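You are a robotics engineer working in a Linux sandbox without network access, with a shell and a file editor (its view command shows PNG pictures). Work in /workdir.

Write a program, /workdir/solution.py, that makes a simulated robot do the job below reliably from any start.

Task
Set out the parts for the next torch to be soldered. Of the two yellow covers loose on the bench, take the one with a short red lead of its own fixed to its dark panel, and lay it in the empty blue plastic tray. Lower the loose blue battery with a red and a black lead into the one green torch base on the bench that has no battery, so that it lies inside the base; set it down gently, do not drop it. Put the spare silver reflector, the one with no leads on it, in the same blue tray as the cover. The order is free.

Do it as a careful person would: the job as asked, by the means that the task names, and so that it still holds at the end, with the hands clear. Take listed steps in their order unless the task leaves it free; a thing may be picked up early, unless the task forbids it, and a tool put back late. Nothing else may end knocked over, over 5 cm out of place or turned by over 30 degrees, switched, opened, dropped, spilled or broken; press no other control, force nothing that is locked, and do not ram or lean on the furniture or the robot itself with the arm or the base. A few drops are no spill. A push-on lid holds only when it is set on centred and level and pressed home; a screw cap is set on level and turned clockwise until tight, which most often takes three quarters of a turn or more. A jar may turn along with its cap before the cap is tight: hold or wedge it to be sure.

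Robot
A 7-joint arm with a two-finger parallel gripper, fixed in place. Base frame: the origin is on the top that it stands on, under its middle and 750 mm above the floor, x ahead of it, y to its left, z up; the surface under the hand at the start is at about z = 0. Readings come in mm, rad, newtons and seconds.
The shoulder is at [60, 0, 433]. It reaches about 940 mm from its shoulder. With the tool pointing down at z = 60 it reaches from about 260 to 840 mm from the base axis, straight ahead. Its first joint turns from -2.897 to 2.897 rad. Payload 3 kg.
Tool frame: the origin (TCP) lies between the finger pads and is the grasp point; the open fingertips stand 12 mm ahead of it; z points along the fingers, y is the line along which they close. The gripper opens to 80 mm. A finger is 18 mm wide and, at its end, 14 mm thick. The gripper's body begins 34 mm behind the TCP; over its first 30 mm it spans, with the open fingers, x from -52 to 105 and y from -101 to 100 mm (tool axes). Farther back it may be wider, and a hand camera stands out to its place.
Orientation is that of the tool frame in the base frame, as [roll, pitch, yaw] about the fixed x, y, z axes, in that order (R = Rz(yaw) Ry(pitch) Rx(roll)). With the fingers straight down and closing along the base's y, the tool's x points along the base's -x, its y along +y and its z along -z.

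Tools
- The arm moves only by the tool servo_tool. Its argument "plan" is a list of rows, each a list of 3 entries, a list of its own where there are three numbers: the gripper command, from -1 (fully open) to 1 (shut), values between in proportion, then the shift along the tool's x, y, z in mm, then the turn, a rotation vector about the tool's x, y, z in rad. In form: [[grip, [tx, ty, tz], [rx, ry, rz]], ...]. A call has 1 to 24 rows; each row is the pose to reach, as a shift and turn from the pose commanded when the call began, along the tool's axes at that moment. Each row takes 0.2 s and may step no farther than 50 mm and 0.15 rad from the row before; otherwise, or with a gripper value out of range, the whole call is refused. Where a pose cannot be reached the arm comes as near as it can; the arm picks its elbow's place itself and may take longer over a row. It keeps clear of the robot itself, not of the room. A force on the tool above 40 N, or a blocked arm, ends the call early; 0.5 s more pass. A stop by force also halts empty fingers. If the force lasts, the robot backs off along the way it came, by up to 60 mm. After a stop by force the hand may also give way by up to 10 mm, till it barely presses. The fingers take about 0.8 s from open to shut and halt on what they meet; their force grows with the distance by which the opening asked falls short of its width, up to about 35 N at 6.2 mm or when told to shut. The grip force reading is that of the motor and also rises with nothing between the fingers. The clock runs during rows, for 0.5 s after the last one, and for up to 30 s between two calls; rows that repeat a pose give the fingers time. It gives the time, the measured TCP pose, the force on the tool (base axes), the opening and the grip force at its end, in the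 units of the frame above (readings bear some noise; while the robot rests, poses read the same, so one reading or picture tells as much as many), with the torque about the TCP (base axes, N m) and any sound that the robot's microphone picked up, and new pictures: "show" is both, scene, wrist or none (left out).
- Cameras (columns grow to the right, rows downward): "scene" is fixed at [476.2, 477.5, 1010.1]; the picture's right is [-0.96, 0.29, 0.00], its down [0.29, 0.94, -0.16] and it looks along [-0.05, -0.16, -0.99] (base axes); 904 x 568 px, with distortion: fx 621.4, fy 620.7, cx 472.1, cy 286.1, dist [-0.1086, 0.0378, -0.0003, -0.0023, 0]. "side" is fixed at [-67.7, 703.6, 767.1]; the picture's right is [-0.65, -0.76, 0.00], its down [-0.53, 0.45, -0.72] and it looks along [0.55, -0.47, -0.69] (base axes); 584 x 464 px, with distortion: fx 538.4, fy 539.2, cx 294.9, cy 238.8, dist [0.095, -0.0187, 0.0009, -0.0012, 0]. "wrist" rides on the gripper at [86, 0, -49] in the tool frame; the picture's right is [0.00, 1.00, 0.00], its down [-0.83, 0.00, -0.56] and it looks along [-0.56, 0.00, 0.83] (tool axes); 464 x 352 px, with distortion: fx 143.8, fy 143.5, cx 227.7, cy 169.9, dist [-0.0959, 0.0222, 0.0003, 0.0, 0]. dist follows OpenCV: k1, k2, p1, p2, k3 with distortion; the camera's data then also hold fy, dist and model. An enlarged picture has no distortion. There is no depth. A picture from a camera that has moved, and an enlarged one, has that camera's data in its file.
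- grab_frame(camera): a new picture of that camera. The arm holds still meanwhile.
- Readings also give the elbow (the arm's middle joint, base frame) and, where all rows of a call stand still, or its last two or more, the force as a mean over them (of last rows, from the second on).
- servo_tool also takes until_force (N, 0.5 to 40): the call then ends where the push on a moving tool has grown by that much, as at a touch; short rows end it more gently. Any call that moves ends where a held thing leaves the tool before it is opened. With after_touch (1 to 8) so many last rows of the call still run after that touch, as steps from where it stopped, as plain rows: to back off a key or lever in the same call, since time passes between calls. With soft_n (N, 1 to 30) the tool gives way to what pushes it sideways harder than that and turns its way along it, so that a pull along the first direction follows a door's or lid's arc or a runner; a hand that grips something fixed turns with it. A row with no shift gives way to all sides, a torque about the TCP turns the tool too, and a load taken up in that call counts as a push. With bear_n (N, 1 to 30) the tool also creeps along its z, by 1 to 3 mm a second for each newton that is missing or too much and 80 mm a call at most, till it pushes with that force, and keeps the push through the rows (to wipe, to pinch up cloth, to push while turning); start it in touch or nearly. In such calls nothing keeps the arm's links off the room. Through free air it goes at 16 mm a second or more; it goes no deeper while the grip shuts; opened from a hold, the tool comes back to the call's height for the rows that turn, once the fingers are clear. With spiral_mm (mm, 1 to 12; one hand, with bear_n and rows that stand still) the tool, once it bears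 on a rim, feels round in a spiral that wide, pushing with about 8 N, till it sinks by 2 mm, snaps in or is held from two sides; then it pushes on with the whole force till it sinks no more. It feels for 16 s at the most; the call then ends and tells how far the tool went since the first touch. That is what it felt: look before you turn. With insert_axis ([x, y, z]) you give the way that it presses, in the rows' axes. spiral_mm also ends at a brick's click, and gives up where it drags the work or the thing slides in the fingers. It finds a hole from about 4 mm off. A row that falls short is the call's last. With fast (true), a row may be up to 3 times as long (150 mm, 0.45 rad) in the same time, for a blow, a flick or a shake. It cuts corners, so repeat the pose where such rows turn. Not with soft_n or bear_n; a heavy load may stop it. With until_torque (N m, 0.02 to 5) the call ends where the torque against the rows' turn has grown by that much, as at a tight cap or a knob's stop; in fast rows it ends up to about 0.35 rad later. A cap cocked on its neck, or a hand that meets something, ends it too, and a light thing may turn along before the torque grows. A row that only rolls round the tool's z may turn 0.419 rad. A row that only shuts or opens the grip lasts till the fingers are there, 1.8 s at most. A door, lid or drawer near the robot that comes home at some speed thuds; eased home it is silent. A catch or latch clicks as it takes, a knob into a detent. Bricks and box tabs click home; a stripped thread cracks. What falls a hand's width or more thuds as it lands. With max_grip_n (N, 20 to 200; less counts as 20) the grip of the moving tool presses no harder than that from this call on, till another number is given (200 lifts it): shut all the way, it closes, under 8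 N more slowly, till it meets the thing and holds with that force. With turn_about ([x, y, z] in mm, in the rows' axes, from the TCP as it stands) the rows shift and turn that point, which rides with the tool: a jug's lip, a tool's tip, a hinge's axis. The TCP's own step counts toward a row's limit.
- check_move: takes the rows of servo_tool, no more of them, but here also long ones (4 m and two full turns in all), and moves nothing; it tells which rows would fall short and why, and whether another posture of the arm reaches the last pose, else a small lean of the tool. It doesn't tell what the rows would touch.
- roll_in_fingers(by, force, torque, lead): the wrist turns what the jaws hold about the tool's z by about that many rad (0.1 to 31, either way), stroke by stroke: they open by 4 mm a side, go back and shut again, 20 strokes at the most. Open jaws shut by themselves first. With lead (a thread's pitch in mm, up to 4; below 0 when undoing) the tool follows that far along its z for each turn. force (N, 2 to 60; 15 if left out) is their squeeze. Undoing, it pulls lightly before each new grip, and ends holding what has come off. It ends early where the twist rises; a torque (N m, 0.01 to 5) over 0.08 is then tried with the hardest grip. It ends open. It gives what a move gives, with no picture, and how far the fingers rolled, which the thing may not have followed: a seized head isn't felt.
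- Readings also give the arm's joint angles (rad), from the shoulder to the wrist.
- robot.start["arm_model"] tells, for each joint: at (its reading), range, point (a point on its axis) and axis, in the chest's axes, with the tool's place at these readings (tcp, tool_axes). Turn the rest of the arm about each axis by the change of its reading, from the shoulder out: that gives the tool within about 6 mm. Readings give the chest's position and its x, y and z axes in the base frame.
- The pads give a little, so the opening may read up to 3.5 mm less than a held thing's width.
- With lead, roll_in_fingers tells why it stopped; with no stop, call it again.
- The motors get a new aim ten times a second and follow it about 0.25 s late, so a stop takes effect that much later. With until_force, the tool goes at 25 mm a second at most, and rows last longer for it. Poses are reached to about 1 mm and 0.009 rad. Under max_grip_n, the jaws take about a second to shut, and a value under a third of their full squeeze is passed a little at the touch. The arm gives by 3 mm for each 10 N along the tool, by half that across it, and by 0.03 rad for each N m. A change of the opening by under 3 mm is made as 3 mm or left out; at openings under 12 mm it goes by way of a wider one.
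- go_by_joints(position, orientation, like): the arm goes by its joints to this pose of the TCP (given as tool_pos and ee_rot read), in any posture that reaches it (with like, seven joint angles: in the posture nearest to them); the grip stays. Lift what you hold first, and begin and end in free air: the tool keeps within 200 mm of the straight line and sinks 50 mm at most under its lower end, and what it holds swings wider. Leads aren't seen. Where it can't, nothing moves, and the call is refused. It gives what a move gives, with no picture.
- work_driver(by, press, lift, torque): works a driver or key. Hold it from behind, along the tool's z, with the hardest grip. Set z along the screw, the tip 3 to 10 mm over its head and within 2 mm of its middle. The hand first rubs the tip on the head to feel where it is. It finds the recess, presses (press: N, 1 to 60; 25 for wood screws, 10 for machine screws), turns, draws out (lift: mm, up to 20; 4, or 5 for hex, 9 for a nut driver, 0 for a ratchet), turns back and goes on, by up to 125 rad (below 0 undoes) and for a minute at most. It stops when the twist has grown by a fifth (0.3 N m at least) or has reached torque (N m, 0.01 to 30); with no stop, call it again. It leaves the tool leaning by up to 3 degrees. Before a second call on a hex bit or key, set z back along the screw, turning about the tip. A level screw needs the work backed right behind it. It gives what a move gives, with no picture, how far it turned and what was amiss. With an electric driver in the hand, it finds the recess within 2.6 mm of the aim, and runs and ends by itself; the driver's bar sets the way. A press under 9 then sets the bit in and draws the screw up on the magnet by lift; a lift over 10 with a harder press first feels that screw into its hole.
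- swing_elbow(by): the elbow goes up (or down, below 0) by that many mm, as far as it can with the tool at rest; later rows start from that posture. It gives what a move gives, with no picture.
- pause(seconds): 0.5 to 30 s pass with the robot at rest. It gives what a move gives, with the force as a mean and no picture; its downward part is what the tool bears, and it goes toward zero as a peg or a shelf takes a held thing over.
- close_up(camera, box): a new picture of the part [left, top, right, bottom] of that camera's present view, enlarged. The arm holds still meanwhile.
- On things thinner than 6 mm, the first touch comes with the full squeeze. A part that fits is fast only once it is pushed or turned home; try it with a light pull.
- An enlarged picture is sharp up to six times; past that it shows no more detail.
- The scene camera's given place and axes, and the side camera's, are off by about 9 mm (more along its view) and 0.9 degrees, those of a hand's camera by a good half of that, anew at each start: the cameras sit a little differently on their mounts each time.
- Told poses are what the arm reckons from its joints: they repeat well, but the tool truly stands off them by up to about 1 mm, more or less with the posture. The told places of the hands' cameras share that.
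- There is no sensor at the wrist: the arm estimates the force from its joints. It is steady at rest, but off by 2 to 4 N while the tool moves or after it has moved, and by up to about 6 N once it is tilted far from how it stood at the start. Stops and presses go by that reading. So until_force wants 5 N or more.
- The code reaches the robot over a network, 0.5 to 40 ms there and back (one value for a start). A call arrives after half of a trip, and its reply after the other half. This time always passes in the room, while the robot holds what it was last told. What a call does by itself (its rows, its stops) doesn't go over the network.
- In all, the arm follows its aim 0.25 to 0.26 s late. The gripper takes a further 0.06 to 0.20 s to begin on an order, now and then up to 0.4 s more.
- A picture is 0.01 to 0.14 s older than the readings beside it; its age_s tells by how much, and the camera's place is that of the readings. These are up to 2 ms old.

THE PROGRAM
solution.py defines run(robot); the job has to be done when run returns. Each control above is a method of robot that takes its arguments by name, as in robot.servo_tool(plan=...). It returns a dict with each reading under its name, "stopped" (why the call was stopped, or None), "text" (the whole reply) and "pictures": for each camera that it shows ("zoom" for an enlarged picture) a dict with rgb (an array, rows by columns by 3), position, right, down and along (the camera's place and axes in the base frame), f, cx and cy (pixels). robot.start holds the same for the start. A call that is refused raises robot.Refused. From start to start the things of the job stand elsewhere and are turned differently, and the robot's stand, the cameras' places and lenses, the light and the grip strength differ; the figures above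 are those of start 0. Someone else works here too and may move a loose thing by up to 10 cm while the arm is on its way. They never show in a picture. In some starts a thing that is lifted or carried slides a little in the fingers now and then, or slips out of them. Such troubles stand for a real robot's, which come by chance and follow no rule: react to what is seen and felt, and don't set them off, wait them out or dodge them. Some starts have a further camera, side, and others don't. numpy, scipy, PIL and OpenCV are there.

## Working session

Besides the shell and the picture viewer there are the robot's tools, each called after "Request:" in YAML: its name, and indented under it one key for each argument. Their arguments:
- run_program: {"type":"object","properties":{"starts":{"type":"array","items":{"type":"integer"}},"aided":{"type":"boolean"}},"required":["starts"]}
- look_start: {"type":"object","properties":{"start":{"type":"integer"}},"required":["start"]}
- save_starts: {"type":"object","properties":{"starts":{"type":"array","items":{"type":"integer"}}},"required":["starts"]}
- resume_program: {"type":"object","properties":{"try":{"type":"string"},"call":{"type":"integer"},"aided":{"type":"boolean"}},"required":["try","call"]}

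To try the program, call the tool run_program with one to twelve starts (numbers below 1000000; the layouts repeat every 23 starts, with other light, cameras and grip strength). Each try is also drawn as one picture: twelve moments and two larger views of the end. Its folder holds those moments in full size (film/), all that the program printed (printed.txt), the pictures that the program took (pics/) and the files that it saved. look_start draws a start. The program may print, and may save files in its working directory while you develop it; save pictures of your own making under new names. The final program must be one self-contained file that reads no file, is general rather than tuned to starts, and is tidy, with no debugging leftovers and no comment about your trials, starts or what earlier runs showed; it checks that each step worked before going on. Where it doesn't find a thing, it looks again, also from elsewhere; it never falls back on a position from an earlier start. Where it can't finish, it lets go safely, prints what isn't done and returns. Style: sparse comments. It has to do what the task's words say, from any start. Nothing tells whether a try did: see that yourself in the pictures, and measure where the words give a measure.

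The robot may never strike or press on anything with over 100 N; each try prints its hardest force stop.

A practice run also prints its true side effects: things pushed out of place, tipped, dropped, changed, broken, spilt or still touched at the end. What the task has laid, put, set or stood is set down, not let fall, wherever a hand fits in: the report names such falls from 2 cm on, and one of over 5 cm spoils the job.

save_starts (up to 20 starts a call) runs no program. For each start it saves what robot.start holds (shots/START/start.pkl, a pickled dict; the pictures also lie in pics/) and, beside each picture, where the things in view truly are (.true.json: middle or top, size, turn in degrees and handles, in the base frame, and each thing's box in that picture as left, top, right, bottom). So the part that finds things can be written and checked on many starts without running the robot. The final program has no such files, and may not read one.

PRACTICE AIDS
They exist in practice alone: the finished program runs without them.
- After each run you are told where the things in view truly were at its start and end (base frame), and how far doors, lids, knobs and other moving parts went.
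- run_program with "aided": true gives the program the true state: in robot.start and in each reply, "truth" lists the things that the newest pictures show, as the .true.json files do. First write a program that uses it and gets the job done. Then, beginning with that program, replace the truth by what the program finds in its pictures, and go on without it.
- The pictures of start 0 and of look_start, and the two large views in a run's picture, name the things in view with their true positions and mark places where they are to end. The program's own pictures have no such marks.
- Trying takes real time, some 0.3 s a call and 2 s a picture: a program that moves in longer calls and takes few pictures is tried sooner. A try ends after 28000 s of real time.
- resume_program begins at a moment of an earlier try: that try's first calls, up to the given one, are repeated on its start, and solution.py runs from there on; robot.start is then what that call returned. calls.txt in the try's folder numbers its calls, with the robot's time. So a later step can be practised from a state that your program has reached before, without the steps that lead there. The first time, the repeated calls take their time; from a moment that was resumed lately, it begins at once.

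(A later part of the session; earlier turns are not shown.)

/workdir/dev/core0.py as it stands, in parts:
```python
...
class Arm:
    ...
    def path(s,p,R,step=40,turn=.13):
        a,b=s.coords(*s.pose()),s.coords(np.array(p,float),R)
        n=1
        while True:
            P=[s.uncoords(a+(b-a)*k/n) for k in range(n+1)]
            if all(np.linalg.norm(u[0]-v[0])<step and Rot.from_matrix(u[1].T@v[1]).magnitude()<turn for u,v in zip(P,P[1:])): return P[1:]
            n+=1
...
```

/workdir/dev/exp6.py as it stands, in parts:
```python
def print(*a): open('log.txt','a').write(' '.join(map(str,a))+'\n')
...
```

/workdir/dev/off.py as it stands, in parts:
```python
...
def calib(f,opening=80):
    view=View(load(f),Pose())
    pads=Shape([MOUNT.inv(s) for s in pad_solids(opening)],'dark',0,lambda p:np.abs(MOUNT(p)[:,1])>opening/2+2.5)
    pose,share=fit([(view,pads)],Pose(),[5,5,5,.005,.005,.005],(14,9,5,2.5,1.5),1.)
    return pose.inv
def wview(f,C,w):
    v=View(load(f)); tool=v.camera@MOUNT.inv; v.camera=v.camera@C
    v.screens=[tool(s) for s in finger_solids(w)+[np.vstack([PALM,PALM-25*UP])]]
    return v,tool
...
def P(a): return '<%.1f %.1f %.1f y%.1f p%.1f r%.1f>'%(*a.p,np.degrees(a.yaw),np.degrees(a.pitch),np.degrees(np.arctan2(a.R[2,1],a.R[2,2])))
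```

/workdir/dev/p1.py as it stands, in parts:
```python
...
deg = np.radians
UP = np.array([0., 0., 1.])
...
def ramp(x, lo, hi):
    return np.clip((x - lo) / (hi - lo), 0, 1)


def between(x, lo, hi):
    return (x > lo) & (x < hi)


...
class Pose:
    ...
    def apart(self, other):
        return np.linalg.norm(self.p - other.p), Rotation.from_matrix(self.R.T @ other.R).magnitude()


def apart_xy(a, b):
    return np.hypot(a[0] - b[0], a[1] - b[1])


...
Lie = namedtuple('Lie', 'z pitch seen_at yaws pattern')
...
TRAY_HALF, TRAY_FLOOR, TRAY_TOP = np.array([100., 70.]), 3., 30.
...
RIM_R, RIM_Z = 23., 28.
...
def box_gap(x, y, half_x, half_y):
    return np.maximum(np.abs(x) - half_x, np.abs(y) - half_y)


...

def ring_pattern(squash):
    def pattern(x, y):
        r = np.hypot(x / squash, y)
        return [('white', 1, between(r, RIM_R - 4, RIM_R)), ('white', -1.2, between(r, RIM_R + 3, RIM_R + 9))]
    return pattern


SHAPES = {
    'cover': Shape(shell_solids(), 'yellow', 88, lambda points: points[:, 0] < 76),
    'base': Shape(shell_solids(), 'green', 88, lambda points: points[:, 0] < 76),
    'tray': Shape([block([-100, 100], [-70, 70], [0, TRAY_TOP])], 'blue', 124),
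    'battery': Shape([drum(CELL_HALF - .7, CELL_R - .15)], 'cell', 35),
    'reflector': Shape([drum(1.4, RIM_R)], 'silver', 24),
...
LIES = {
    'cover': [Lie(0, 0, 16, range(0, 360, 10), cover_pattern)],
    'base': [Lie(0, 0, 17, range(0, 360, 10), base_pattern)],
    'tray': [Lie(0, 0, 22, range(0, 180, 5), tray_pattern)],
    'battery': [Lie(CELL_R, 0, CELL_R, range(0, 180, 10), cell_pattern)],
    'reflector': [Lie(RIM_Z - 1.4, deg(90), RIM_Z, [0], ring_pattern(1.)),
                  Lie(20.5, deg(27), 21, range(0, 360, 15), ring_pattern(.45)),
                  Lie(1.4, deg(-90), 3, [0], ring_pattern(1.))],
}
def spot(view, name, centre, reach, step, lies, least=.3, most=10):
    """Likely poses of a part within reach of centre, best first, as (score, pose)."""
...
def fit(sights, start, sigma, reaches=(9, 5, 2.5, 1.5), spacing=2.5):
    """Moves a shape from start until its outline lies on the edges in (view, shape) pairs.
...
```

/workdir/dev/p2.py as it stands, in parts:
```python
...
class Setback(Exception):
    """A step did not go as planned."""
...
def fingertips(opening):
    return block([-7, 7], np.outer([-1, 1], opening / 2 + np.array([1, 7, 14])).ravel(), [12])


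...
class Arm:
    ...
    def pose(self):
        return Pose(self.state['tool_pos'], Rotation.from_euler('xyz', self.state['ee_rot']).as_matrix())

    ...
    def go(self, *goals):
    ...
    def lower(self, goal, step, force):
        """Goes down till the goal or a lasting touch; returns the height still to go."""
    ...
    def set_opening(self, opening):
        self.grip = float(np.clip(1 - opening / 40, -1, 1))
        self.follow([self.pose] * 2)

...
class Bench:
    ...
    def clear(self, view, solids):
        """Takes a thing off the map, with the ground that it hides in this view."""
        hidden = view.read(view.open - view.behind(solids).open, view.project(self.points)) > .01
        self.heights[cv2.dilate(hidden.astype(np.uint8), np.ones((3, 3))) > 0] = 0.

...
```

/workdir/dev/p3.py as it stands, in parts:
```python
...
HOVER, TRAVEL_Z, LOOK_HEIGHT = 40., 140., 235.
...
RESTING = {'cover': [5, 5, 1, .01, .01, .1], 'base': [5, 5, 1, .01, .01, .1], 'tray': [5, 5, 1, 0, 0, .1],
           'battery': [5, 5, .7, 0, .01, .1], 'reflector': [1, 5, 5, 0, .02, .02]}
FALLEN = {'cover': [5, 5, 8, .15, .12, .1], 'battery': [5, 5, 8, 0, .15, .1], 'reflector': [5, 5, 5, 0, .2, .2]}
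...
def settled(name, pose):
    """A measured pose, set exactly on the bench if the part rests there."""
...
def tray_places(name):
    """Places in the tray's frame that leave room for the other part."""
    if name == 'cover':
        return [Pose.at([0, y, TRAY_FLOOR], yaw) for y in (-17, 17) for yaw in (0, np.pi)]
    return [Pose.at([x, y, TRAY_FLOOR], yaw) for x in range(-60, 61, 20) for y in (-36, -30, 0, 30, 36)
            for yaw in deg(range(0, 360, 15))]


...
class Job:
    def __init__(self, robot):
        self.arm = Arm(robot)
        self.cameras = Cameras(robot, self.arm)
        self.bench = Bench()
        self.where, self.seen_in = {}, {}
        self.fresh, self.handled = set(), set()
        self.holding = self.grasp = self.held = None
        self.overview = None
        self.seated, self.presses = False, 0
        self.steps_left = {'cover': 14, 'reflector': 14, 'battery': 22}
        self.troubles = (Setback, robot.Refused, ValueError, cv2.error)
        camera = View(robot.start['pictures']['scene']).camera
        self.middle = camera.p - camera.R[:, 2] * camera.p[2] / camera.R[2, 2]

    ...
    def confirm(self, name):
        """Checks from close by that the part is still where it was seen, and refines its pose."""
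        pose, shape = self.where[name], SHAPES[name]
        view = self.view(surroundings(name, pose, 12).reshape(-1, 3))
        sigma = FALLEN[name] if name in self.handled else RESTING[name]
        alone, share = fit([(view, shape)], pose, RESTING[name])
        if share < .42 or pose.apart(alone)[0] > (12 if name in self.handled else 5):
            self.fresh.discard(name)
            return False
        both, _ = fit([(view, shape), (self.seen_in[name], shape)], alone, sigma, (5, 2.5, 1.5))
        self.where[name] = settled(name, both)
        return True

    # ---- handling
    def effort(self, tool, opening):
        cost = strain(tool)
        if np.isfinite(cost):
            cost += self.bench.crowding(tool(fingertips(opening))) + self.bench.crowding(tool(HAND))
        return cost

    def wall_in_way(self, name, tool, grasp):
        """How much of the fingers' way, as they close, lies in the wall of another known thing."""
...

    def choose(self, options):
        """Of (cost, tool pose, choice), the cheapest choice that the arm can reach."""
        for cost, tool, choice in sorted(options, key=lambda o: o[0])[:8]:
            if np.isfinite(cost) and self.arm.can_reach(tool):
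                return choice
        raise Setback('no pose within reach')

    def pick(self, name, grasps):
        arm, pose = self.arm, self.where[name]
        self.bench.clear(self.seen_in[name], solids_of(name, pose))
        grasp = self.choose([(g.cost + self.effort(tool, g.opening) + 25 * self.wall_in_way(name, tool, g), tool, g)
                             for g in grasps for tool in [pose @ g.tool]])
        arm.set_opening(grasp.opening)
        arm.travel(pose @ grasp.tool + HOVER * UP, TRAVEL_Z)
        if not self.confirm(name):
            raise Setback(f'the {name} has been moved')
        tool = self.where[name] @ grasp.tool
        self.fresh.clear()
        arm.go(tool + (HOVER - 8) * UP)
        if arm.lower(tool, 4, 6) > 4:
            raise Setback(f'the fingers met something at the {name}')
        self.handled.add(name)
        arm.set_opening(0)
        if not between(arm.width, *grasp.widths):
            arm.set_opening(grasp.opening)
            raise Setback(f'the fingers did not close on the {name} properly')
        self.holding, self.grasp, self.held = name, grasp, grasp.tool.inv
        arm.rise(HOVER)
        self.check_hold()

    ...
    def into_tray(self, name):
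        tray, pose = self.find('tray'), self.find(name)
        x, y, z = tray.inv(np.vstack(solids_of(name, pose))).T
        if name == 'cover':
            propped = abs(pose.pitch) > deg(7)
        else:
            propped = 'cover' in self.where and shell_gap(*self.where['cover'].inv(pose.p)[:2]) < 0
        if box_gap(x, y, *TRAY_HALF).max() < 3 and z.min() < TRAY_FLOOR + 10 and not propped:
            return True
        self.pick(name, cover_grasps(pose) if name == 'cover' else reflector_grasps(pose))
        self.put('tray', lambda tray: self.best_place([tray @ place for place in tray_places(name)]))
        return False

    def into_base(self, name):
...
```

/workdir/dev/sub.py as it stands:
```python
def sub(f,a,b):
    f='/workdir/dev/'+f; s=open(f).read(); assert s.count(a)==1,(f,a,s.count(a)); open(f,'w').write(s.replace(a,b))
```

View /workdir/runs/029_start72/pics/248_zoom.png

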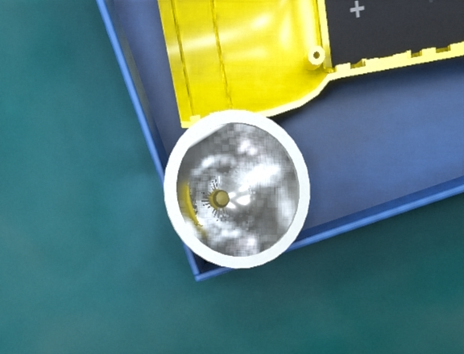

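View /workdir/runs/029_start72/pics/244_zoom.png

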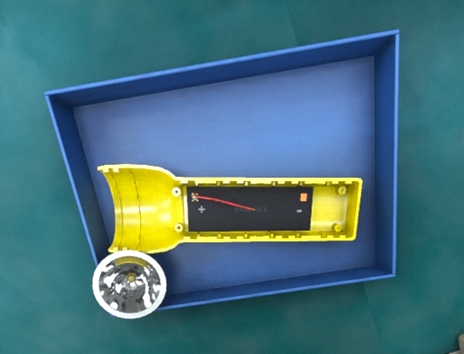

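```bash
cd /workdir; cat runs/029_start72/log.txt | grep -v "  fit" | grep -v options | cut -c1-200 | sed -n 28,75p
```

```text
 48  58.0  confirm tray -> True | <188.4 314.9 0.0 y166.4 p0.0 r0.0> true [188.0, 314.0, 15.0] -103.00 0
 50  61.2   lower <128.3 346.8 32.2 y-13.1 p-0.7 r171.9> 4 6 -> 0.01 [-0.3, -2.4, -1.1] 38.50 [1.1, 0.7, 0.1, 2.6, -0.8, 0.1, -0.9]
 51  64.2    stop stopped in row 13: the force on the tool changed by as much as was asked; the commanded po [128.7, 346.5, 22.4] [0.5, -1.3, -0.6] 38.50
 52  65.3    stop stopped in row 3: the force on the tool changed by as much as was asked; the commanded pos [128.7, 346.8, 22.4] [1.0, -0.3, -0.8] 38.50
 52  65.3   lower <128.3 346.8 16.2 y-13.1 p-0.7 r171.9> 1 5 -> 6.21 [1.0, -0.3, -0.8] 38.50 [1.1, 0.7, 0.1, 2.5, -0.8, 0.1, -0.9]
 54  68.0  set_down <192.4 331.4 3.0 y-13.6 p0.0 r0.0> -> None
 54  68.0 into_tray cover -> False
 57  71.4  look_over [188.4, 314.9, 0.0] -> . [1.0, 0.2, 0.4, 2.7, -0.7, 0.5, -0.5]
 58  71.4  examine tray <188.4 314.9 0.0 y165.0 p0.0 r0.0> -> <187.4 315.3 0.0 y166.3 p0.0 r0.0> | <188.4 314.9 0.0 y166.4 p0.0 r0.0> true [188.0, 314.0, 15.0] -103.00 0
 59  71.4  look_over [192.8, 331.5, 3.1] -> . [1.0, 0.2, 0.4, 2.7, -0.7, 0.5, -0.5]
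 60  71.4  examine cover <192.8 334.5 0.0 y-10.0 p0.0 r0.0> -> <192.8 330.8 0.0 y-12.7 p-0.0 r-0.0> | <192.8 331.5 3.1 y-13.6 p-0.1 r0.3> true [194.0, 332.0, 12.0] -13.00 176
 60  71.4 into_tray cover -> True
 62  74.8  look_over [404.6, 326.4, 26.6] -> . [0.8, 0.5, 0.2, 2.2, -0.4, 0.7, -0.6]
 63  74.8  examine reflector <392.6 320.4 26.6 y0.0 p90.0 r0.0> -> <393.1 321.5 26.6 y9.6 p90.0 r-9.6> | None true [393.0, 320.0, 14.0] -160.00 0
 64  74.8  choose (72) -> (<-1.5 0.0 -0.0 y-90.0 p0.0 r90.0> 64 (40 46.50) 0.01)
 67  77.9  confirm reflector -> True | <393.2 321.2 26.6 y-90.1 p90.0 r90.1> true [393.0, 320.0, 14.0] -160.00 0
 69  81.2  lower <393.2 321.2 25.1 y-90.0 p-0.0 r-180.0> 4 6 -> -0.20 [-1.4, 0.4, -0.3] 64.10 [0.7, 0.7, 0.0, 2.3, -0.4, 0.1, -0.5]
 72  84.1  check_hold -> None slide [0.8, -0.3, 0.3] [0.7, -0.3, 0.0] w 43.90 z 65.20
 73  84.1   check would fall short: row 4 (row 4: the arm would meet the robot's body; short by 27.0 mm and 0.0 rad; no clear posture reaches the last pose from here; it does with the tool turned by [
 74  84.1   check would fall short: row 5 (row 5: the arm would meet the robot's body; short by 27.0 mm and 0.0 rad; no clear posture reaches the last pose from here; it does with the tool turned by [
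 75  84.1   check would fall short: row 4 (row 4: the arm would meet the robot's body; short by 27.0 mm and 0.0 rad; no clear posture reaches the last pose from here; it does with the tool turned by [
 76  84.1   check would fall short: row 4 (row 4: the arm would meet the robot's body; short by 27.0 mm and 0.0 rad; no clear posture reaches the last pose from here; it does with the tool turned by [
 77  84.1  choose (840) -> <159.4 285.0 29.6 y1.3 p90.0 r0.0>
 80  88.2  INJECT slip at <290.7 335.7 69.3 y-89.5 p-0.1 r179.7>
 80  88.2 !! a move was stopped: INJECTED slip
 80  88.2 !! the reflector slipped out
 84  93.2  look_over [187.4, 315.3, 0.0] -> . [1.0, 0.3, 0.3, 2.5, -0.3, 0.6, -0.2]
 85  93.2  examine tray <187.4 315.3 0.0 y165.0 p0.0 r0.0> -> <188.4 315.4 0.0 y166.5 p0.0 r0.0> | <187.4 315.3 0.0 y166.3 p0.0 r0.0> true [188.0, 314.0, 15.0] -103.00 0
 87  95.3  look_over [291.0, 334.9, 70.5] -> . [0.9, 0.4, 0.2, 2.3, -0.3, 0.7, -0.2]
 88  95.3  examine reflector <275.0 342.9 26.6 y0.0 p90.0 r0.0> -> <274.9 343.6 26.6 y-77.7 p90.0 r77.7> | <291.0 334.9 70.5 y-130.8 p89.4 r131.3> true [278.0, 342.0, 24.0] -103.00 16
 88  95.3 into_tray reflector -> True
 90  99.0  look_over [534.6, 303.4, 0.0] -> . [0.6, 0.7, 0.0, 1.7, -0.1, 1.0, -0.3]
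 91  99.0  examine base <519.6 294.4 0.0 y120.0 p0.0 r0.0> -> <520.9 294.6 0.0 y123.9 p0.0 r-0.0> | None true [520.0, 294.0, 11.0] 124.00 4
 93 103.2  look_over [748.6, 438.4, 9.0] -> . [0.6, 1.1, 0.2, 1.1, -0.5, 0.9, -1.7]
 94 103.2  examine battery <730.6 432.4 9.0 y20.0 p0.0 r0.0> -> <730.2 431.5 9.0 y18.6 p-0.0 r-0.0> | None true [731.0, 430.0, 9.0] 19.00 11
 95 103.2  choose (86) -> (<-29.0 0.0 7.7 y0.0 p10.0 r180.0> 32 (13 19) 5.32)
 98 107.8  confirm battery -> True | <730.5 431.0 9.0 y18.5 p0.0 r0.0> true [731.0, 430.0, 9.0] 19.00 11
100 111.2  lower <703.0 421.8 16.7 y18.5 p10.0 r-180.0> 4 6 -> -0.03 [1.0, -1.2, -0.8] 31.90 [0.4, 1.4, 0.4, 1.0, -0.6, 0.7, -2.6]
103 113.8  check_hold -> None slide [1.2, 0.2, -0.9] [-0.2, 1.4, 1.2] w 16.90 z 55.80
105 113.8  choose (900) -> <379.6 278.6 9.0 y-78.9 p0.0 r0.0>
108 118.7  INJECT slip at <595.2 399.6 61.2 y-11.3 p9.5 r-179.7>
108 118.7 !! a move was stopped: INJECTED slip
108 118.7 !! the battery slipped out
112 123.8  look_over [520.9, 294.6, 0.0] -> . [0.6, 0.4, 0.1, 2.2, -0.6, 0.5, -1.1]
113 123.8  examine base <517.9 297.6 0.0 y120.0 p0.0 r0.0> -> <519.5 294.8 0.0 y124.1 p0.0 r-0.0> | <520.9 294.6 0.0 y123.9 p0.0 r-0.0> true [520.0, 294.0, 11.0] 124.00 4
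115 126.0  look_over [624.5, 393.6, 54.3] -> . [0.7, 0.7, 0.1, 1.7, -0.5, 0.7, -1.3]
116 126.0  examine battery <624.5 397.6 9.0 y170.0 p0.0 r0.0> -> <623.8 398.4 9.0 y-13.2 p-0.0 r-0.0> | <624.5 393.6 54.3 y-12.5 p0.9 r0.3> true [625.0, 397.0, 9.0] -13.00 12
117 126.0  choose (86) -> (<0.0 0.0 6.7 y0.0 p0.0 r180.0> 32 (13 19) 4.00)
```

```bash
cd /workdir; cat runs/029_start71/log.txt | cut -c1-220 | awk 'NR>12 && NR<62'
```

```text
 15  22.0  look_over [695.2, 546.7, 0.0] -> . [0.7, 1.2, 0.2, 0.9, -0.6, 1.0, -1.7]
 16  22.0     fit yellow 1 0.96 moved 0.36
 16  22.0  examine cover <704.2 537.7 0.0 y-10.0 p0.0 r0.0> -> <702.8 537.7 0.0 y-5.8 p-0.0 r-0.0> | None true [704.0, 537.0, 10.0] -5.00 175
 16  22.0    options ((6.95 [311.7, 15.0, 8.0] 803.94) (7.09 [311.7, 8.0, 8.0] 803.94))
 17  22.0  choose (420) -> (<-50.0 0.0 19.7 y0.0 p15.0 r-172.0> 54 (35 41) 1.44)
 20  25.8     fit yellow 1 0.99 moved 0.93
 20  25.8     fit yellow 2 0.97 moved 0.67
 20  25.8  confirm cover -> True | <702.7 537.1 0.0 y-5.9 p-0.0 r-0.0> true [704.0, 537.0, 10.0] -5.00 175
 22  29.4  lower <653.0 542.3 19.7 y-5.9 p15.0 r-172.0> 4 6 -> -0.30 [-0.8, 0.5, 1.4] 54.00 [0.6, 1.5, 0.3, 0.8, -0.6, 0.6, -2.0]
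 25  32.6     fit yellow 1 0.96 moved 1.16
 25  32.6  check_hold -> None slide [1.1, 0.1, 0.0] [-3.2, -1.0, -0.9] w 38.40 z 59.20
 25  32.6    options ((0.53 [209.9, 15.8, 11.5] 527.84) (1.77 [213.0, 15.8, 11.5] 546.12))
 26  32.6  choose ((inf <294.7 402.2 21.7 y100.0 p15.8 r-168.5> <283.9 452.5 3.0 y101.1 p0.0 r0.0>) (1.77 <273.2 502.8 21.7 y-80.0 p15.8 r-168.5> <283.9 452.5 3.0 y-78.9 p0.0 r0.0>) (inf <261.3 395.7 21.7 y100.0 p15.8 r-
 29  37.7  INJECT slip at <362.3 542.1 84.7 y-55.3 p15.5 r-169.6>
 29  37.7 !! a move was stopped: INJECTED slip
 29  37.7 !! the cover slipped out
 32  41.6  look_over [267.3, 449.2, 0.0] -> . [1.2, 0.5, 0.1, 2.1, -0.4, 0.7, -0.6]
 33  41.6     fit blue 1 0.97 moved 0.82
 33  41.6  examine tray <267.3 449.2 0.0 y100.0 p0.0 r0.0> -> <266.9 449.4 0.0 y101.1 p0.0 r0.0> | <267.3 449.2 0.0 y101.1 p0.0 r0.0> true [267.0, 449.0, 15.0] -169.00 0
 35  43.9  look_over [392.5, 500.6, 65.7] -> . [1.0, 0.7, 0.1, 1.7, -0.3, 0.9, -0.7]
 36  43.9     fit yellow 1 0.34 moved 3.03
 36  43.9     fit yellow 1 0.58 moved 17.52
 36  43.9  examine cover <374.5 500.6 0.0 y-50.0 p0.0 r0.0> -> None | <392.5 500.6 65.7 y-54.5 p-0.3 r-1.1> true [383.0, 496.0, 25.0] -53.00 143
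 37  43.9     fit yellow 1 0.05 moved 5.78
 37  43.9     fit yellow 1 0.05 moved 5.60
 37  43.9  examine cover <287.5 518.6 0.0 y30.0 p0.0 r0.0> -> None | <392.5 500.6 65.7 y-54.5 p-0.3 r-1.1> true [383.0, 496.0, 25.0] -53.00 143
 38  43.9     fit yellow 1 0.07 moved 1.90
 38  43.9     fit yellow 1 0.08 moved 21.08
 38  43.9  examine cover <461.5 482.6 0.0 y-150.0 p0.0 r0.0> -> None | <392.5 500.6 65.7 y-54.5 p-0.3 r-1.1> true [383.0, 496.0, 25.0] -53.00 143
 44  56.2  look_over [797.2, 342.7, 0.0] -> . [0.3, 1.1, 0.5, 1.1, -0.8, 1.0, -1.6]
 45  56.2     fit yellow 1 0.79 moved 1.54
 45  56.2     fit yellow 1 0.95 moved 1.59
 45  56.2  examine cover <806.2 333.7 0.0 y-10.0 p0.0 r0.0> -> None | <392.5 500.6 65.7 y-54.5 p-0.3 r-1.1> true [383.0, 496.0, 25.0] -53.00 143
 46  56.2     fit yellow 1 0.04 moved 2.64
 46  56.2     fit yellow 1 0.06 moved 3.82
 46  56.2  examine cover <863.2 378.7 0.0 y-90.0 p0.0 r0.0> -> None | <392.5 500.6 65.7 y-54.5 p-0.3 r-1.1> true [383.0, 496.0, 25.0] -53.00 143
 47  56.2     fit yellow 1 0.25 moved 11.35
 47  56.2     fit yellow 1 0.19 moved 8.01
 47  56.2  examine cover <923.2 318.7 0.0 y180.0 p0.0 r0.0> -> None | <392.5 500.6 65.7 y-54.5 p-0.3 r-1.1> true [383.0, 496.0, 25.0] -53.00 143
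 50  62.3  look_over [374.2, 504.7, 0.0] -> . [0.7, 0.5, 0.4, 2.2, -1.0, 0.6, -1.2]
 51  62.3     fit yellow 1 0.45 moved 3.35
 51  62.3     fit yellow 1 0.69 moved 18.85
 51  62.3  examine cover <377.2 498.7 0.0 y-50.0 p0.0 r0.0> -> <384.9 499.8 17.2 y-51.3 p-13.8 r34.9> | <392.5 500.6 65.7 y-54.5 p-0.3 r-1.1> true [383.0, 496.0, 25.0] -53.00 143
 51  62.3    options ((1.69 [231.3, 15.1, 27.2] 583.83) (2.08 [232.7, 15.1, 27.2] 578.68))
 52  62.3  choose (420) -> (<-5.0 0.0 22.9 y-0.0 p35.0 r172.0> 54 (35 41) 1.69)
 55  67.9     fit yellow 1 0.65 moved 1.01
 55  67.9     fit yellow 2 0.81 moved 2.28
 55  67.9  confirm cover -> True | <386.2 499.4 19.7 y-51.5 p-9.2 r38.7> true [383.0, 496.0, 25.0] -53.00 143
 57  71.3   stop stopped in row 8: the force on the tool changed by as much as was asked; the commanded pos [373.7, 492.6, 48.0] [0.9, -0.6, 1.7] 54.00
```

```bash
cd /workdir; grep -n "reflector" runs/029_start71/log.txt | cut -c1-220 | head -14; grep -n -B6 -m2 "reflector has been moved" runs/029_start71/log.txt | cut -c1-220
```

```text
282:261 287.9  examine reflector <517.2 379.7 26.6 y0.0 p90.0 r0.0> -> <515.9 380.1 26.6 y154.0 p90.0 r-154.0> | None true [516.0, 380.0, 14.0] -149.00 0
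287:265 291.2  confirm reflector -> True | <515.8 379.8 26.6 y113.2 p90.0 r-113.2> true [516.0, 380.0, 14.0] -149.00 0
295:274 302.0 !! the reflector slipped out
306:282 310.1  examine reflector <463.6 406.1 20.5 y135.0 p27.0 r0.0> -> <462.3 407.8 16.9 y131.7 p20.5 r1.3> | <453.6 426.1 71.3 y140.0 p89.4 r-133.3> true [456.0, 415.0, 15.0] -138.00 61
310:286 314.4  confirm reflector -> False | <462.3 407.8 16.9 y131.7 p20.5 r1.3> true [456.0, 415.0, 15.0] -138.00 61
311:286 314.4 !! the reflector has been moved
322:294 323.0  examine reflector <464.3 407.8 20.5 y135.0 p27.0 r0.0> -> <462.2 407.8 20.5 y133.3 p27.0 r0.0> | <462.3 407.8 16.9 y131.7 p20.5 r1.3> true [456.0, 415.0, 15.0] -138.00 61
326:298 326.7  confirm reflector -> False | <462.2 407.8 20.5 y133.3 p27.0 r0.0> true [456.0, 415.0, 15.0] -138.00 61
327:298 326.7 !! the reflector has been moved
338:306 335.3  examine reflector <462.2 405.8 20.5 y135.0 p27.0 r0.0> -> <462.1 407.8 20.5 y133.2 p27.0 r0.0> | <462.2 407.8 20.5 y133.3 p27.0 r0.0> true [456.0, 415.0, 15.0] -138.00 61
342:310 339.0  confirm reflector -> False | <462.1 407.8 20.5 y133.2 p27.0 r0.0> true [456.0, 415.0, 15.0] -138.00 61
343:310 339.0 !! the reflector has been moved
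354:318 347.4  examine reflector <464.1 405.8 20.5 y135.0 p27.0 r0.0> -> <462.0 407.8 20.5 y133.1 p27.0 r0.0> | <462.1 407.8 20.5 y133.2 p27.0 r0.0> true [456.0, 415.0, 15.0] -138.00 61
358:322 351.3  confirm reflector -> False | <462.0 407.8 20.5 y133.1 p27.0 r0.0> true [456.0, 415.0, 15.0] -138.00 61
305-282 310.1     fit silver 1 0.90 moved 21.27
306-282 310.1  examine reflector <463.6 406.1 20.5 y135.0 p27.0 r0.0> -> <462.3 407.8 16.9 y131.7 p20.5 r1.3> | <453.6 426.1 71.3 y140.0 p89.4 r-133.3> true [456.0, 415.0, 15.0] -138.00 61
307-282 310.1    options ((0.22 [266.3, -0.0, -0.0] 572.83) (1.26 [266.3, 15.0, -0.0] 572.83))
308-283 310.1  choose ((1.66 <462.3 407.8 15.4 y131.7 p0.0 r180.0> (<-0.5 -0.0 -1.4 y-0.5 p-20.5 r178.6> 64 (40 46.50) 0.73)) (2.71 <462.3 407.8 15.4 y131.7 p15.0 r180.0> (<-0.5 -0.0 -1.4 y-0.1 p-5.5 r178.6> 64 (40 46.50
309-286 314.4     fit silver 1 0.29 moved 4.22
310-286 314.4  confirm reflector -> False | <462.3 407.8 16.9 y131.7 p20.5 r1.3> true [456.0, 415.0, 15.0] -138.00 61
311:286 314.4 !! the reflector has been moved
--
321-294 323.0     fit silver 1 0.97 moved 18.93
322-294 323.0  examine reflector <464.3 407.8 20.5 y135.0 p27.0 r0.0> -> <462.2 407.8 20.5 y133.3 p27.0 r0.0> | <462.3 407.8 16.9 y131.7 p20.5 r1.3> true [456.0, 415.0, 15.0] -138.00 61
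323-294 323.0    options ((0.22 [267.9, 0.0, -0.0] 572.82) (1.27 [267.9, 15.0, -0.0] 572.82))
324-295 323.0  choose ((1.57 <462.2 407.8 19.0 y133.3 p-0.0 r180.0> (<-0.7 -0.0 -1.3 y-0.0 p-27.0 r180.0> 64 (40 46.50) 0.72)) (2.62 <462.2 407.8 19.0 y133.3 p15.0 r180.0> (<-0.7 -0.0 -1.3 y-0.0 p-12.0 r180.0> 64 (40 46.
325-298 326.7     fit silver 1 0.31 moved 1.68
326-298 326.7  confirm reflector -> False | <462.2 407.8 20.5 y133.3 p27.0 r0.0> true [456.0, 415.0, 15.0] -138.00 61
327:298 326.7 !! the reflector has been moved
```

```bash
cd /workdir; sed -n 62,100p runs/029_start71/log.txt | grep -v "  fit"| cut -c1-200; ls runs/029_start71/pics | sed -n '1,400p' | grep png | tr '\n' ' ' | cut -c1-2500; cat dev/mont.py; cat dev/off.py
```

```text
 58  72.3   stop stopped in row 2: the force on the tool changed by as much as was asked; the commanded pos [373.7, 492.7, 47.9] [0.1, -0.4, 2.6] 54.00
 58  72.3  lower <373.7 492.1 38.1 y-73.7 p18.1 r-147.5> 4 6 -> 9.84 [0.1, -0.4, 2.6] 54.00 [1.1, 0.8, -0.0, 1.9, -1.3, 0.6, 0.4]
 58  72.3 !! the fingers met something at the cover
 62  77.3  look_over [266.9, 449.4, 0.0] -> . [0.9, 0.6, 0.4, 2.0, -0.5, 0.9, -0.3]
 63  77.3  examine tray <266.9 449.4 0.0 y100.0 p0.0 r0.0> -> <266.8 449.4 0.0 y101.1 p0.0 r0.0> | <266.9 449.4 0.0 y101.1 p0.0 r0.0> true [267.0, 449.0, 15.0] -169.00 0
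 65  79.6  look_over [386.2, 499.4, 19.7] -> . [0.8, 0.8, 0.3, 1.6, -0.5, 1.0, -0.4]
 66  79.6  examine cover <377.2 499.4 0.0 y-50.0 p0.0 r0.0> -> None | <386.2 499.4 19.7 y-51.5 p-9.2 r38.7> true [383.0, 496.0, 25.0] -53.00 143
 67  79.6  examine cover <290.2 517.4 0.0 y30.0 p0.0 r0.0> -> None | <386.2 499.4 19.7 y-51.5 p-9.2 r38.7> true [383.0, 496.0, 25.0] -53.00 143
 68  79.6  examine cover <461.2 481.4 0.0 y-150.0 p0.0 r0.0> -> None | <386.2 499.4 19.7 y-51.5 p-9.2 r38.7> true [383.0, 496.0, 25.0] -53.00 143
 74  91.7  look_over [797.2, 342.7, 0.0] -> . [0.2, 1.1, 0.5, 1.1, -0.8, 1.0, -1.6]
 75  91.7  examine cover <809.2 330.7 0.0 y-10.0 p0.0 r0.0> -> None | <386.2 499.4 19.7 y-51.5 p-9.2 r38.7> true [383.0, 496.0, 25.0] -53.00 143
 76  91.7  examine cover <881.2 375.7 0.0 y-110.0 p0.0 r0.0> -> None | <386.2 499.4 19.7 y-51.5 p-9.2 r38.7> true [383.0, 496.0, 25.0] -53.00 143
 77  91.7  examine cover <923.2 318.7 0.0 y180.0 p0.0 r0.0> -> None | <386.2 499.4 19.7 y-51.5 p-9.2 r38.7> true [383.0, 496.0, 25.0] -53.00 143
 80  97.6  look_over [374.2, 504.7, 0.0] -> . [0.7, 0.5, 0.4, 2.1, -0.9, 0.6, -1.2]
 81  97.6  examine cover <377.2 498.7 0.0 y-50.0 p0.0 r0.0> -> <384.9 499.9 17.4 y-51.3 p-14.0 r35.5> | <386.2 499.4 19.7 y-51.5 p-9.2 r38.7> true [383.0, 496.0, 25.0] -53.00 143
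 81  97.6    options ((1.69 [231.1, 14.7, 27.7] 583.72) (2.41 [232.5, 14.7, 27.7] 578.57))
 82  97.6  choose (420) -> (<-5.0 0.0 22.9 y-0.0 p35.0 r172.0> 54 (35 41) 1.69)
 85 103.7  confirm cover -> True | <386.2 499.3 19.4 y-51.5 p-9.3 r38.6> true [383.0, 496.0, 25.0] -53.00 143
 87 107.0   stop stopped in row 8: the force on the tool changed by as much as was asked; the commanded pos [374.1, 491.9, 47.2] [0.0, -1.0, 2.5] 54.00
 88 108.0   stop stopped in row 2: the force on the tool changed by as much as was asked; the commanded pos [373.8, 491.9, 47.3] [-0.7, -0.8, 2.9] 54.00
 88 108.0  lower <373.8 492.0 37.9 y-73.6 p18.1 r-147.6> 4 6 -> 9.43 [-0.7, -0.8, 2.9] 54.00 [1.1, 0.8, 0.0, 1.9, -1.4, 0.6, 0.4]
 88 108.0 !! the fingers met something at the cover
000_scene.png 000_side.png 000_wrist.png 002_scene.png 007_zoom.png 008_wrist.png 009_zoom.png 012_wrist.png 013_zoom.png 014_zoom.png 015_zoom.png 017_wrist.png 018_zoom.png 023_zoom.png 029_zoom.png 037_wrist.png 038_zoom.png 041_wrist.png 042_zoom.png 043_zoom.png 044_zoom.png 048_scene.png 052_wrist.png 053_zoom.png 054_zoom.png 055_zoom.png 059_wrist.png 060_zoom.png 065_zoom.png 073_wrist.png 074_zoom.png 077_wrist.png 078_zoom.png 079_zoom.png 080_zoom.png 083_scene.png 087_wrist.png 088_zoom.png 089_zoom.png 090_zoom.png 094_wrist.png 095_zoom.png 100_zoom.png 108_wrist.png 109_zoom.png 112_wrist.png 113_zoom.png 117_zoom.png 125_wrist.png 126_zoom.png 129_wrist.png 130_zoom.png 134_zoom.png 142_wrist.png 143_zoom.png 146_wrist.png 147_zoom.png 151_zoom.png 159_wrist.png 160_zoom.png 162_wrist.png 163_zoom.png 168_zoom.png 176_wrist.png 177_zoom.png 179_wrist.png 180_zoom.png 184_zoom.png 192_wrist.png 193_zoom.png 195_wrist.png 196_zoom.png 201_zoom.png 209_wrist.png 210_zoom.png 212_wrist.png 213_zoom.png 217_zoom.png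 225_wrist.png 226_zoom.png 228_wrist.png 229_zoom.png 234_zoom.png 241_wrist.png 242_zoom.png 244_wrist.png 245_zoom.png 250_zoom.png 257_wrist.png 258_zoom.png 261_wrist.png 262_zoom.png 266_zoom.png 273_wrist.png 274_zoom.png 277_wrist.png 278_zoom.png 282_zoom.png 290_wrist.png 291_zoom.png 293_wrist.png 294_zoom.png 298_zoom.png 303_zoom.png 312_wrist.png 313_zoom.png 315_wrist.png 316_zoom.png 320_zoom.png 325_wrist.png 326_zoom.png 328_wrist.png 329_zoom.png 333_zoom.png 337_wrist.png 338_zoom.png 340_wrist.png 341_zoom.png 346_zoom.png 350_wrist.png 351_zoom.png 353_wrist.png 354_zoom.png 358_zoom.png 363_wrist.png 364_zoom.png 366_wrist.png 367_zoom.png 371_zoom.png 375_wrist.png 376_zoom.png 378_wrist.png 379_zoom.png 384_zoom.png 388_wrist.png 389_zoom.png 391_wrist.png 392_zoom.png 396_zoom.png 400_wrist.png 401_zoom.png 404_wrist.png 405_zoom.png 409_zoom.png 413_wrist.png 414_zoom.png 416_wrist.png 417_zoom.png 421_zoom.png 426_wrist.png 427_zoom.png 429_wrist.png 430_zoom.png 434_zoom.png 438_wrist.png 439_zoom.png 441_wrist.png 442_zoom.png 446_zoom.png 451_wrist.png 452_zoom.png 454_wrist.png 455_zoom.png 459_zoom.png 463_wrist.png 464_zoom.png 466_wrist.png 467_zoom.png 471_zoom.png 476_wrist.png 477_zoom.png 479_wrist.png 480_zoom.png 484_zoom.png 489_zoom.png 490_wrist.png 502_wrist.png 503_zoom.png 504_wrist.png 505_zoom.png 509_zoom.png 516_wrist.png 517_zoom.png 519_wrist.png 520_zoom.png 524_zoom.png 531_wrist
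import sys,cv2,numpy as np
def mont(ims,cols,w=None,out='/workdir/dev/m.png',labels=None):
    ims=[cv2.imread(i) if isinstance(i,str) else i for i in ims]
    w=w or max(i.shape[1] for i in ims)
    ims=[cv2.resize(i,(w,int(i.shape[0]*w/i.shape[1])),interpolation=cv2.INTER_AREA if w<i.shape[1] else cv2.INTER_CUBIC) for i in ims]
    h=max(i.shape[0] for i in ims)
    rows=(len(ims)+cols-1)//cols
    M=np.zeros((rows*h,cols*w,3),np.uint8)
    for k,i in enumerate(ims):
        if i.ndim==2: i=cv2.cvtColor(i,cv2.COLOR_GRAY2BGR)
        if labels: i=i.copy(); cv2.putText(i,str(labels[k]),(3,14),0,.5,(255,255,255),2);cv2.putText(i,str(labels[k]),(3,14),0,.5,(0,0,200),1)
        M[k//cols*h:k//cols*h+i.shape[0],k%cols*w:k%cols*w+w]=i
    cv2.imwrite(out,M)
if __name__=='__main__':
    mont(sys.argv[3:],int(sys.argv[1]),int(sys.argv[2]))
# offline helpers: rebuild views from a run's pictures
import json,sys
src=''.join(open('/workdir/dev/'+p).read() for p in('p1.py','p2.py','p3.py'))
exec(src)
from mont import mont
np.set_printoptions(precision=2,suppress=True,linewidth=150)
def load(f):
    c=json.load(open(f.replace('.png','.json'))); c['rgb']=cv2.imread(f)[...,::-1].copy(); return c
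al=np.array([-0.5625,0,0.8268]); al/=np.linalg.norm(al); rt=np.array([0,1.,0])
MOUNT=Pose([85.9,0,-48.9],np.array([rt,np.cross(al,rt),al]).T)
def calib(f,opening=80):
    view=View(load(f),Pose())
    pads=Shape([MOUNT.inv(s) for s in pad_solids(opening)],'dark',0,lambda p:np.abs(MOUNT(p)[:,1])>opening/2+2.5)
    pose,share=fit([(view,pads)],Pose(),[5,5,5,.005,.005,.005],(14,9,5,2.5,1.5),1.)
    return pose.inv
def wview(f,C,w):
    v=View(load(f)); tool=v.camera@MOUNT.inv; v.camera=v.camera@C
    v.screens=[tool(s) for s in finger_solids(w)+[np.vstack([PALM,PALM-25*UP])]]
    return v,tool
def draw(v,shape,pose,im=None,k=1,reach=1.5):
    im=cv2.resize(v.rgb[...,::-1],None,fx=k,fy=k,interpolation=cv2.INTER_CUBIC) if im is None else im
    e=find_edges(v,shape,pose,reach,1.)
    if e is None: return im
    for p,t,tr in zip(v.project(pose(e[0])),e[2],e[3]):
        cv2.circle(im,tuple(((p+.5)*k*16-8).astype(int)),20,(0,0,255),-1,cv2.LINE_AA,4)
        if tr>.3: cv2.circle(im,tuple(((t+.5)*k*16-8).astype(int)),20,(0,255,255),-1,cv2.LINE_AA,4)
    return im
def P(a): return '<%.1f %.1f %.1f y%.1f p%.1f r%.1f>'%(*a.p,np.degrees(a.yaw),np.degrees(a.pitch),np.degrees(np.arctan2(a.R[2,1],a.R[2,2])))
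```

```bash
cd /workdir/runs/029_start71/pics; python ../../../dev/mont.py 3 464 059_wrist.png 060_zoom.png 065_zoom.png 315_wrist.png 316_zoom.png 320_zoom.png
```

```text
(no output)
```

View /workdir/dev/m.png

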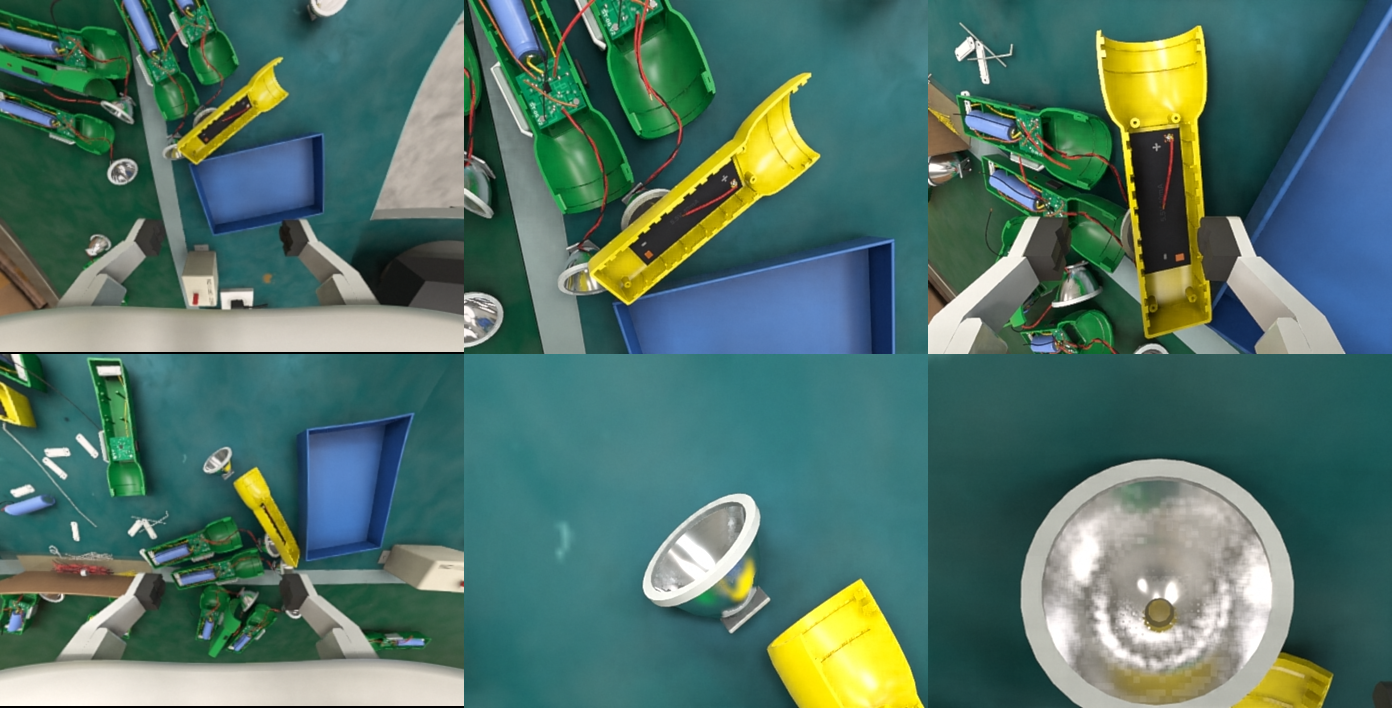

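```bash
cd /workdir; grep -n -B7 -m1 "met something at the battery" runs/029_start71/log.txt | grep -v "  fit" | cut -c1-230; grep -n "battery" runs/029_start71/log.txt | grep -v "examine\|confirm"| cut -c1-200 | tail -14; cat dev/mk.sh dev/mki.sh
```

```text
534-463 490.3  choose (86) -> (<0.0 0.0 15.5 y-90.0 p0.0 r180.0> 80 (60 66.50) 0.00)
537-466 495.9  confirm battery -> True | <556.2 370.3 9.0 y-69.0 p-0.0 r-0.0> true [556.0, 371.0, 9.0] -69.00 21
538-468 499.2   stop stopped in row 9: the force on the tool changed by as much as was asked; the commanded pos [556.2, 370.0, 30.9] [-1.9, 1.3, 3.2] 80.00
539-469 500.2   stop stopped in row 3: the force on the tool changed by as much as was asked; the commanded pos [556.3, 370.0, 30.6] [-1.7, 0.5, 4.0] 80.00
540-469 500.2  lower <556.2 370.3 24.5 y-159.0 p0.0 r180.0> 4 6 -> 6.10 [-1.7, 0.5, 4.0] 80.00 [1.1, 1.0, -0.5, 1.7, 0.8, 0.6, -0.2]
541:469 500.2 !! the fingers met something at the battery
525:455 485.7 !! the battery slipped out
541:469 500.2 !! the fingers met something at the battery
557:484 514.5 !! the fingers met something at the battery
573:498 527.2 !! the fingers met something at the battery
589:512 539.9 !! the fingers met something at the battery
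607:531 561.0 !! the battery slipped out
637:559 591.2 into_base battery -> False
655:573 608.7 into_base battery -> False
663:579 612.4 into_base battery -> True
664:579 612.4 into_base battery -> True
cd /workdir/dev
if [ "$1" = final ]; then cat p1.py p2.py p3.py > ../solution.py; else cat p1.py p2.py p3.py dbg.py > ../solution.py; fi
python3 -c "import ast;ast.parse(open('../solution.py').read())"; wc -l ../solution.py
cd /workdir/dev; cat p1.py p2.py p3.py dbg.py inj.py > ../solution.py; echo "FAULTS=$1; SEED=${2:-0}" >> ../solution.py
```

```bash
cd /workdir/dev; python - <<'E'
from sub import sub
sub('p1.py','''def ring_pattern(squash):
    def pattern(x, y):
        r = np.hypot(x / squash, y)
        return [('white', 1, between(r, RIM_R - 4, RIM_R)), ('white', -1.2, between(r, RIM_R + 3, RIM_R + 9))]
    return pattern
''','''def ring_pattern(x, y):
    r = np.hypot(x, y)
    return [('white', 1, between(r, RIM_R - 4, RIM_R)), ('white', -1.2, between(r, RIM_R + 3, RIM_R + 9))]


def tipped_pattern(x, y):
    """A reflector on its side: a narrowed ring with the lamp's holder behind it."""
    return ring_pattern(x / .45, y) + [('silver', .2 * side, box_gap(x + 24 * side, y, 5, 8) < 0) for side in (-1, 1)]
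''')
sub('p1.py','''[0], ring_pattern(1.)),
                  Lie(20.5, deg(27), 21, range(0, 360, 15), ring_pattern(.45)),
                  Lie(1.4, deg(-90), 3, [0], ring_pattern(1.))],''','''[0], ring_pattern),
                  Lie(20.5, deg(27), 21, range(0, 360, 15), tipped_pattern),
                  Lie(1.4, deg(-90), 3, [0], ring_pattern)],''')
sub('p3.py','''        self.where, self.seen_in = {}, {}
        self.fresh, self.handled = set(), set()
''','''        self.where, self.seen_in, self.doubted = {}, {}, {}
        self.fresh, self.handled, self.laid = set(), set(), set()
        self.snags = []
''')
sub('p3.py','''        if share < .42 or pose.apart(alone)[0] > (12 if name in self.handled else 5):
            self.fresh.discard(name)
            return False
        both, _ = fit([(view, shape), (self.seen_in[name], shape)], alone, sigma, (5, 2.5, 1.5))
        self.where[name] = settled(name, both)
        return True
''','''        agrees = share > .42 and pose.apart(alone)[0] < (12 if name in self.handled else 5)
        found_again = name in self.doubted and apart_xy(self.doubted.pop(name).p, pose.p) < 4
        if not agrees and not found_again:
            self.doubted[name] = pose
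            self.fresh.discard(name)
            return False
        if share > .42:
            both, _ = fit([(view, shape), (self.seen_in[name], shape)], alone, sigma, (5, 2.5, 1.5))
            self.where[name] = settled(name, both)
        return True
''')
sub('p3.py','''    def choose(self, options):''','''    def snag_cost(self, tool, grasp):
        """Grows with each failed grasp that had a finger in the same place."""
        tips = tool(fingertips(grasp.opening))
        return sum(10 * ramp(np.linalg.norm(tips[:, None] - snag, axis=2).min(), 12, 2) for snag in self.snags)

    def choose(self, options):''')
sub('p3.py','''        grasp = self.choose([(g.cost + self.effort(tool, g.opening) + 25 * self.wall_in_way(name, tool, g), tool, g)
                             for g in grasps for tool in [pose @ g.tool]])''','''        grasp = self.choose([(g.cost + self.effort(tool, g.opening) + self.snag_cost(tool, g)
                              + 25 * self.wall_in_way(name, tool, g), tool, g)
                             for g in grasps for tool in [pose @ g.tool]])''')
sub('p3.py','''        arm.go(tool + (HOVER - 8) * UP)
        if arm.lower(tool, 4, 6) > 4:
            raise Setback(f'the fingers met something at the {name}')
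        self.handled.add(name)
        arm.set_opening(0)
        if not between(arm.width, *grasp.widths):
            arm.set_opening(grasp.opening)
            raise Setback(f'the fingers did not close on the {name} properly')
''','''        self.snags.append(tool(fingertips(grasp.opening)))
        arm.go(tool + (HOVER - 8) * UP)
        if arm.lower(tool, 4, 6) > 4:
            raise Setback(f'the fingers met something at the {name}')
        self.handled.add(name)
        self.laid.discard(name)
        arm.set_opening(0)
        if not between(arm.width, *grasp.widths):
            arm.set_opening(grasp.opening)
            raise Setback(f'the fingers did not close on the {name} properly')
        self.snags.clear()
''')
sub('p3.py','''        if box_gap(x, y, *TRAY_HALF).max() < 3 and z.min() < TRAY_FLOOR + 10 and not propped:
            return True
''','''        inside = box_gap(x, y, *TRAY_HALF).max() < 3 and z.min() < TRAY_FLOOR + 10 and not propped
        # A part that fell in is taken up again and set down properly, if it can be grasped.
        if inside and (name in self.laid or self.steps_left[name] < 8):
            return True
''')
sub('p3.py','''tray_places(name)]))
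        return False''','''tray_places(name)]))
        self.laid.add(name)
        return False''')
E
python - <<'E'
import sys; sys.path.insert(0,'/workdir/dev')
from off import *
import glob
d='/workdir/runs/029_start71/pics/'
C=calib(d+'007_zoom.png')
for f in ['316','329','341','354']:
    v,t=wview(d+f+'_zoom.png',C,80)
    for lie in LIES['reflector']:
        for s,p in spot(v,'reflector',[462,408],25,1.5,[lie],most=1):
            print(f,round(s,2),P(p),[(P(a),round(b,2)) for sg in (RESTING,FALLEN) for a,b in [fit([(v,SHAPES['reflector'])],p,sg['reflector'])]])
E
```

```text
316 0.34 <469.5 397.5 26.6 y0.0 p90.0 r0.0> [('<468.7 400.7 26.7 y143.7 p89.9 r-143.7>', 0.19), ('<468.6 401.2 32.8 y129.6 p79.5 r-129.6>', 0.18)]
316 0.94 <462.0 406.5 20.5 y-45.0 p27.0 r0.0> [('<463.8 406.6 21.4 y-48.3 p30.0 r1.6>', 0.89), ('<463.8 406.6 21.6 y-48.9 p30.4 r1.9>', 0.89)]
316 0.36 <471.0 397.5 1.4 y0.0 p-90.0 r0.0> [('<468.8 399.0 1.4 y-2.7 p-90.0 r-2.7>', 0.11), ('<463.9 406.4 19.6 y131.0 p-30.9 r131.0>', 0.89)]
329 0.36 <469.5 399.0 26.6 y0.0 p90.0 r0.0> [('<469.4 400.3 26.8 y-99.5 p90.0 r99.5>', 0.14), ('<463.9 406.3 21.8 y-49.0 p30.1 r49.0>', 0.97)]
329 0.88 <463.5 406.5 20.5 y-45.0 p27.0 r0.0> [('<463.9 406.3 21.7 y-48.3 p29.8 r1.6>', 1.0), ('<463.9 406.3 21.5 y-48.9 p30.1 r1.9>', 1.0)]
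329 0.38 <469.5 400.5 1.4 y0.0 p-90.0 r0.0> [('<467.9 401.3 1.6 y73.9 p-90.0 r73.9>', 0.14), ('<464.0 406.4 18.6 y130.7 p-30.8 r130.7>', 0.97)]
341 0.37 <469.5 399.0 26.6 y0.0 p90.0 r0.0> [('<469.1 400.5 26.8 y-96.4 p90.0 r96.4>', 0.18), ('<463.8 406.2 21.9 y-48.9 p30.1 r48.9>', 0.97)]
341 0.88 <462.0 406.5 20.5 y-45.0 p27.0 r0.0> [('<463.8 406.3 21.4 y-48.2 p29.8 r1.5>', 0.97), ('<463.8 406.3 21.6 y-48.9 p30.1 r1.9>', 1.0)]
341 0.39 <468.0 399.0 1.4 y0.0 p-90.0 r0.0> [('<467.8 400.6 1.5 y65.2 p-90.0 r65.2>', 0.16), ('<463.8 406.3 19.5 y131.0 p-30.7 r131.0>', 0.97)]
354 0.36 <469.5 399.0 26.6 y0.0 p90.0 r0.0> [('<469.2 400.3 26.8 y-89.6 p90.0 r89.6>', 0.16), ('<463.7 406.2 21.9 y-49.0 p30.1 r49.0>', 0.97)]
354 0.87 <462.0 406.5 20.5 y-45.0 p27.0 r0.0> [('<463.7 406.2 21.5 y-48.2 p29.9 r1.5>', 1.0), ('<463.7 406.2 21.8 y-49.0 p30.1 r1.9>', 1.0)]
354 0.38 <468.0 399.0 1.4 y0.0 p-90.0 r0.0> [('<468.3 400.3 1.6 y102.7 p-90.0 r102.7>', 0.13), ('<464.0 406.6 16.4 y129.7 p-30.8 r129.7>', 0.74)]
```

```bash
cd /workdir/dev; python - <<'E'
from sub import sub
sub('p1.py','Lie(20.5, deg(27), 21','Lie(20.8, deg(29), 21')
E
sh mki.sh "('slip',)" 1; tail -1 ../solution.py; tail -1 ../runs/029_start71/solution.py
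```

```text
FAULTS=('slip',); SEED=1
FAULTS=('slip',); SEED=1
```

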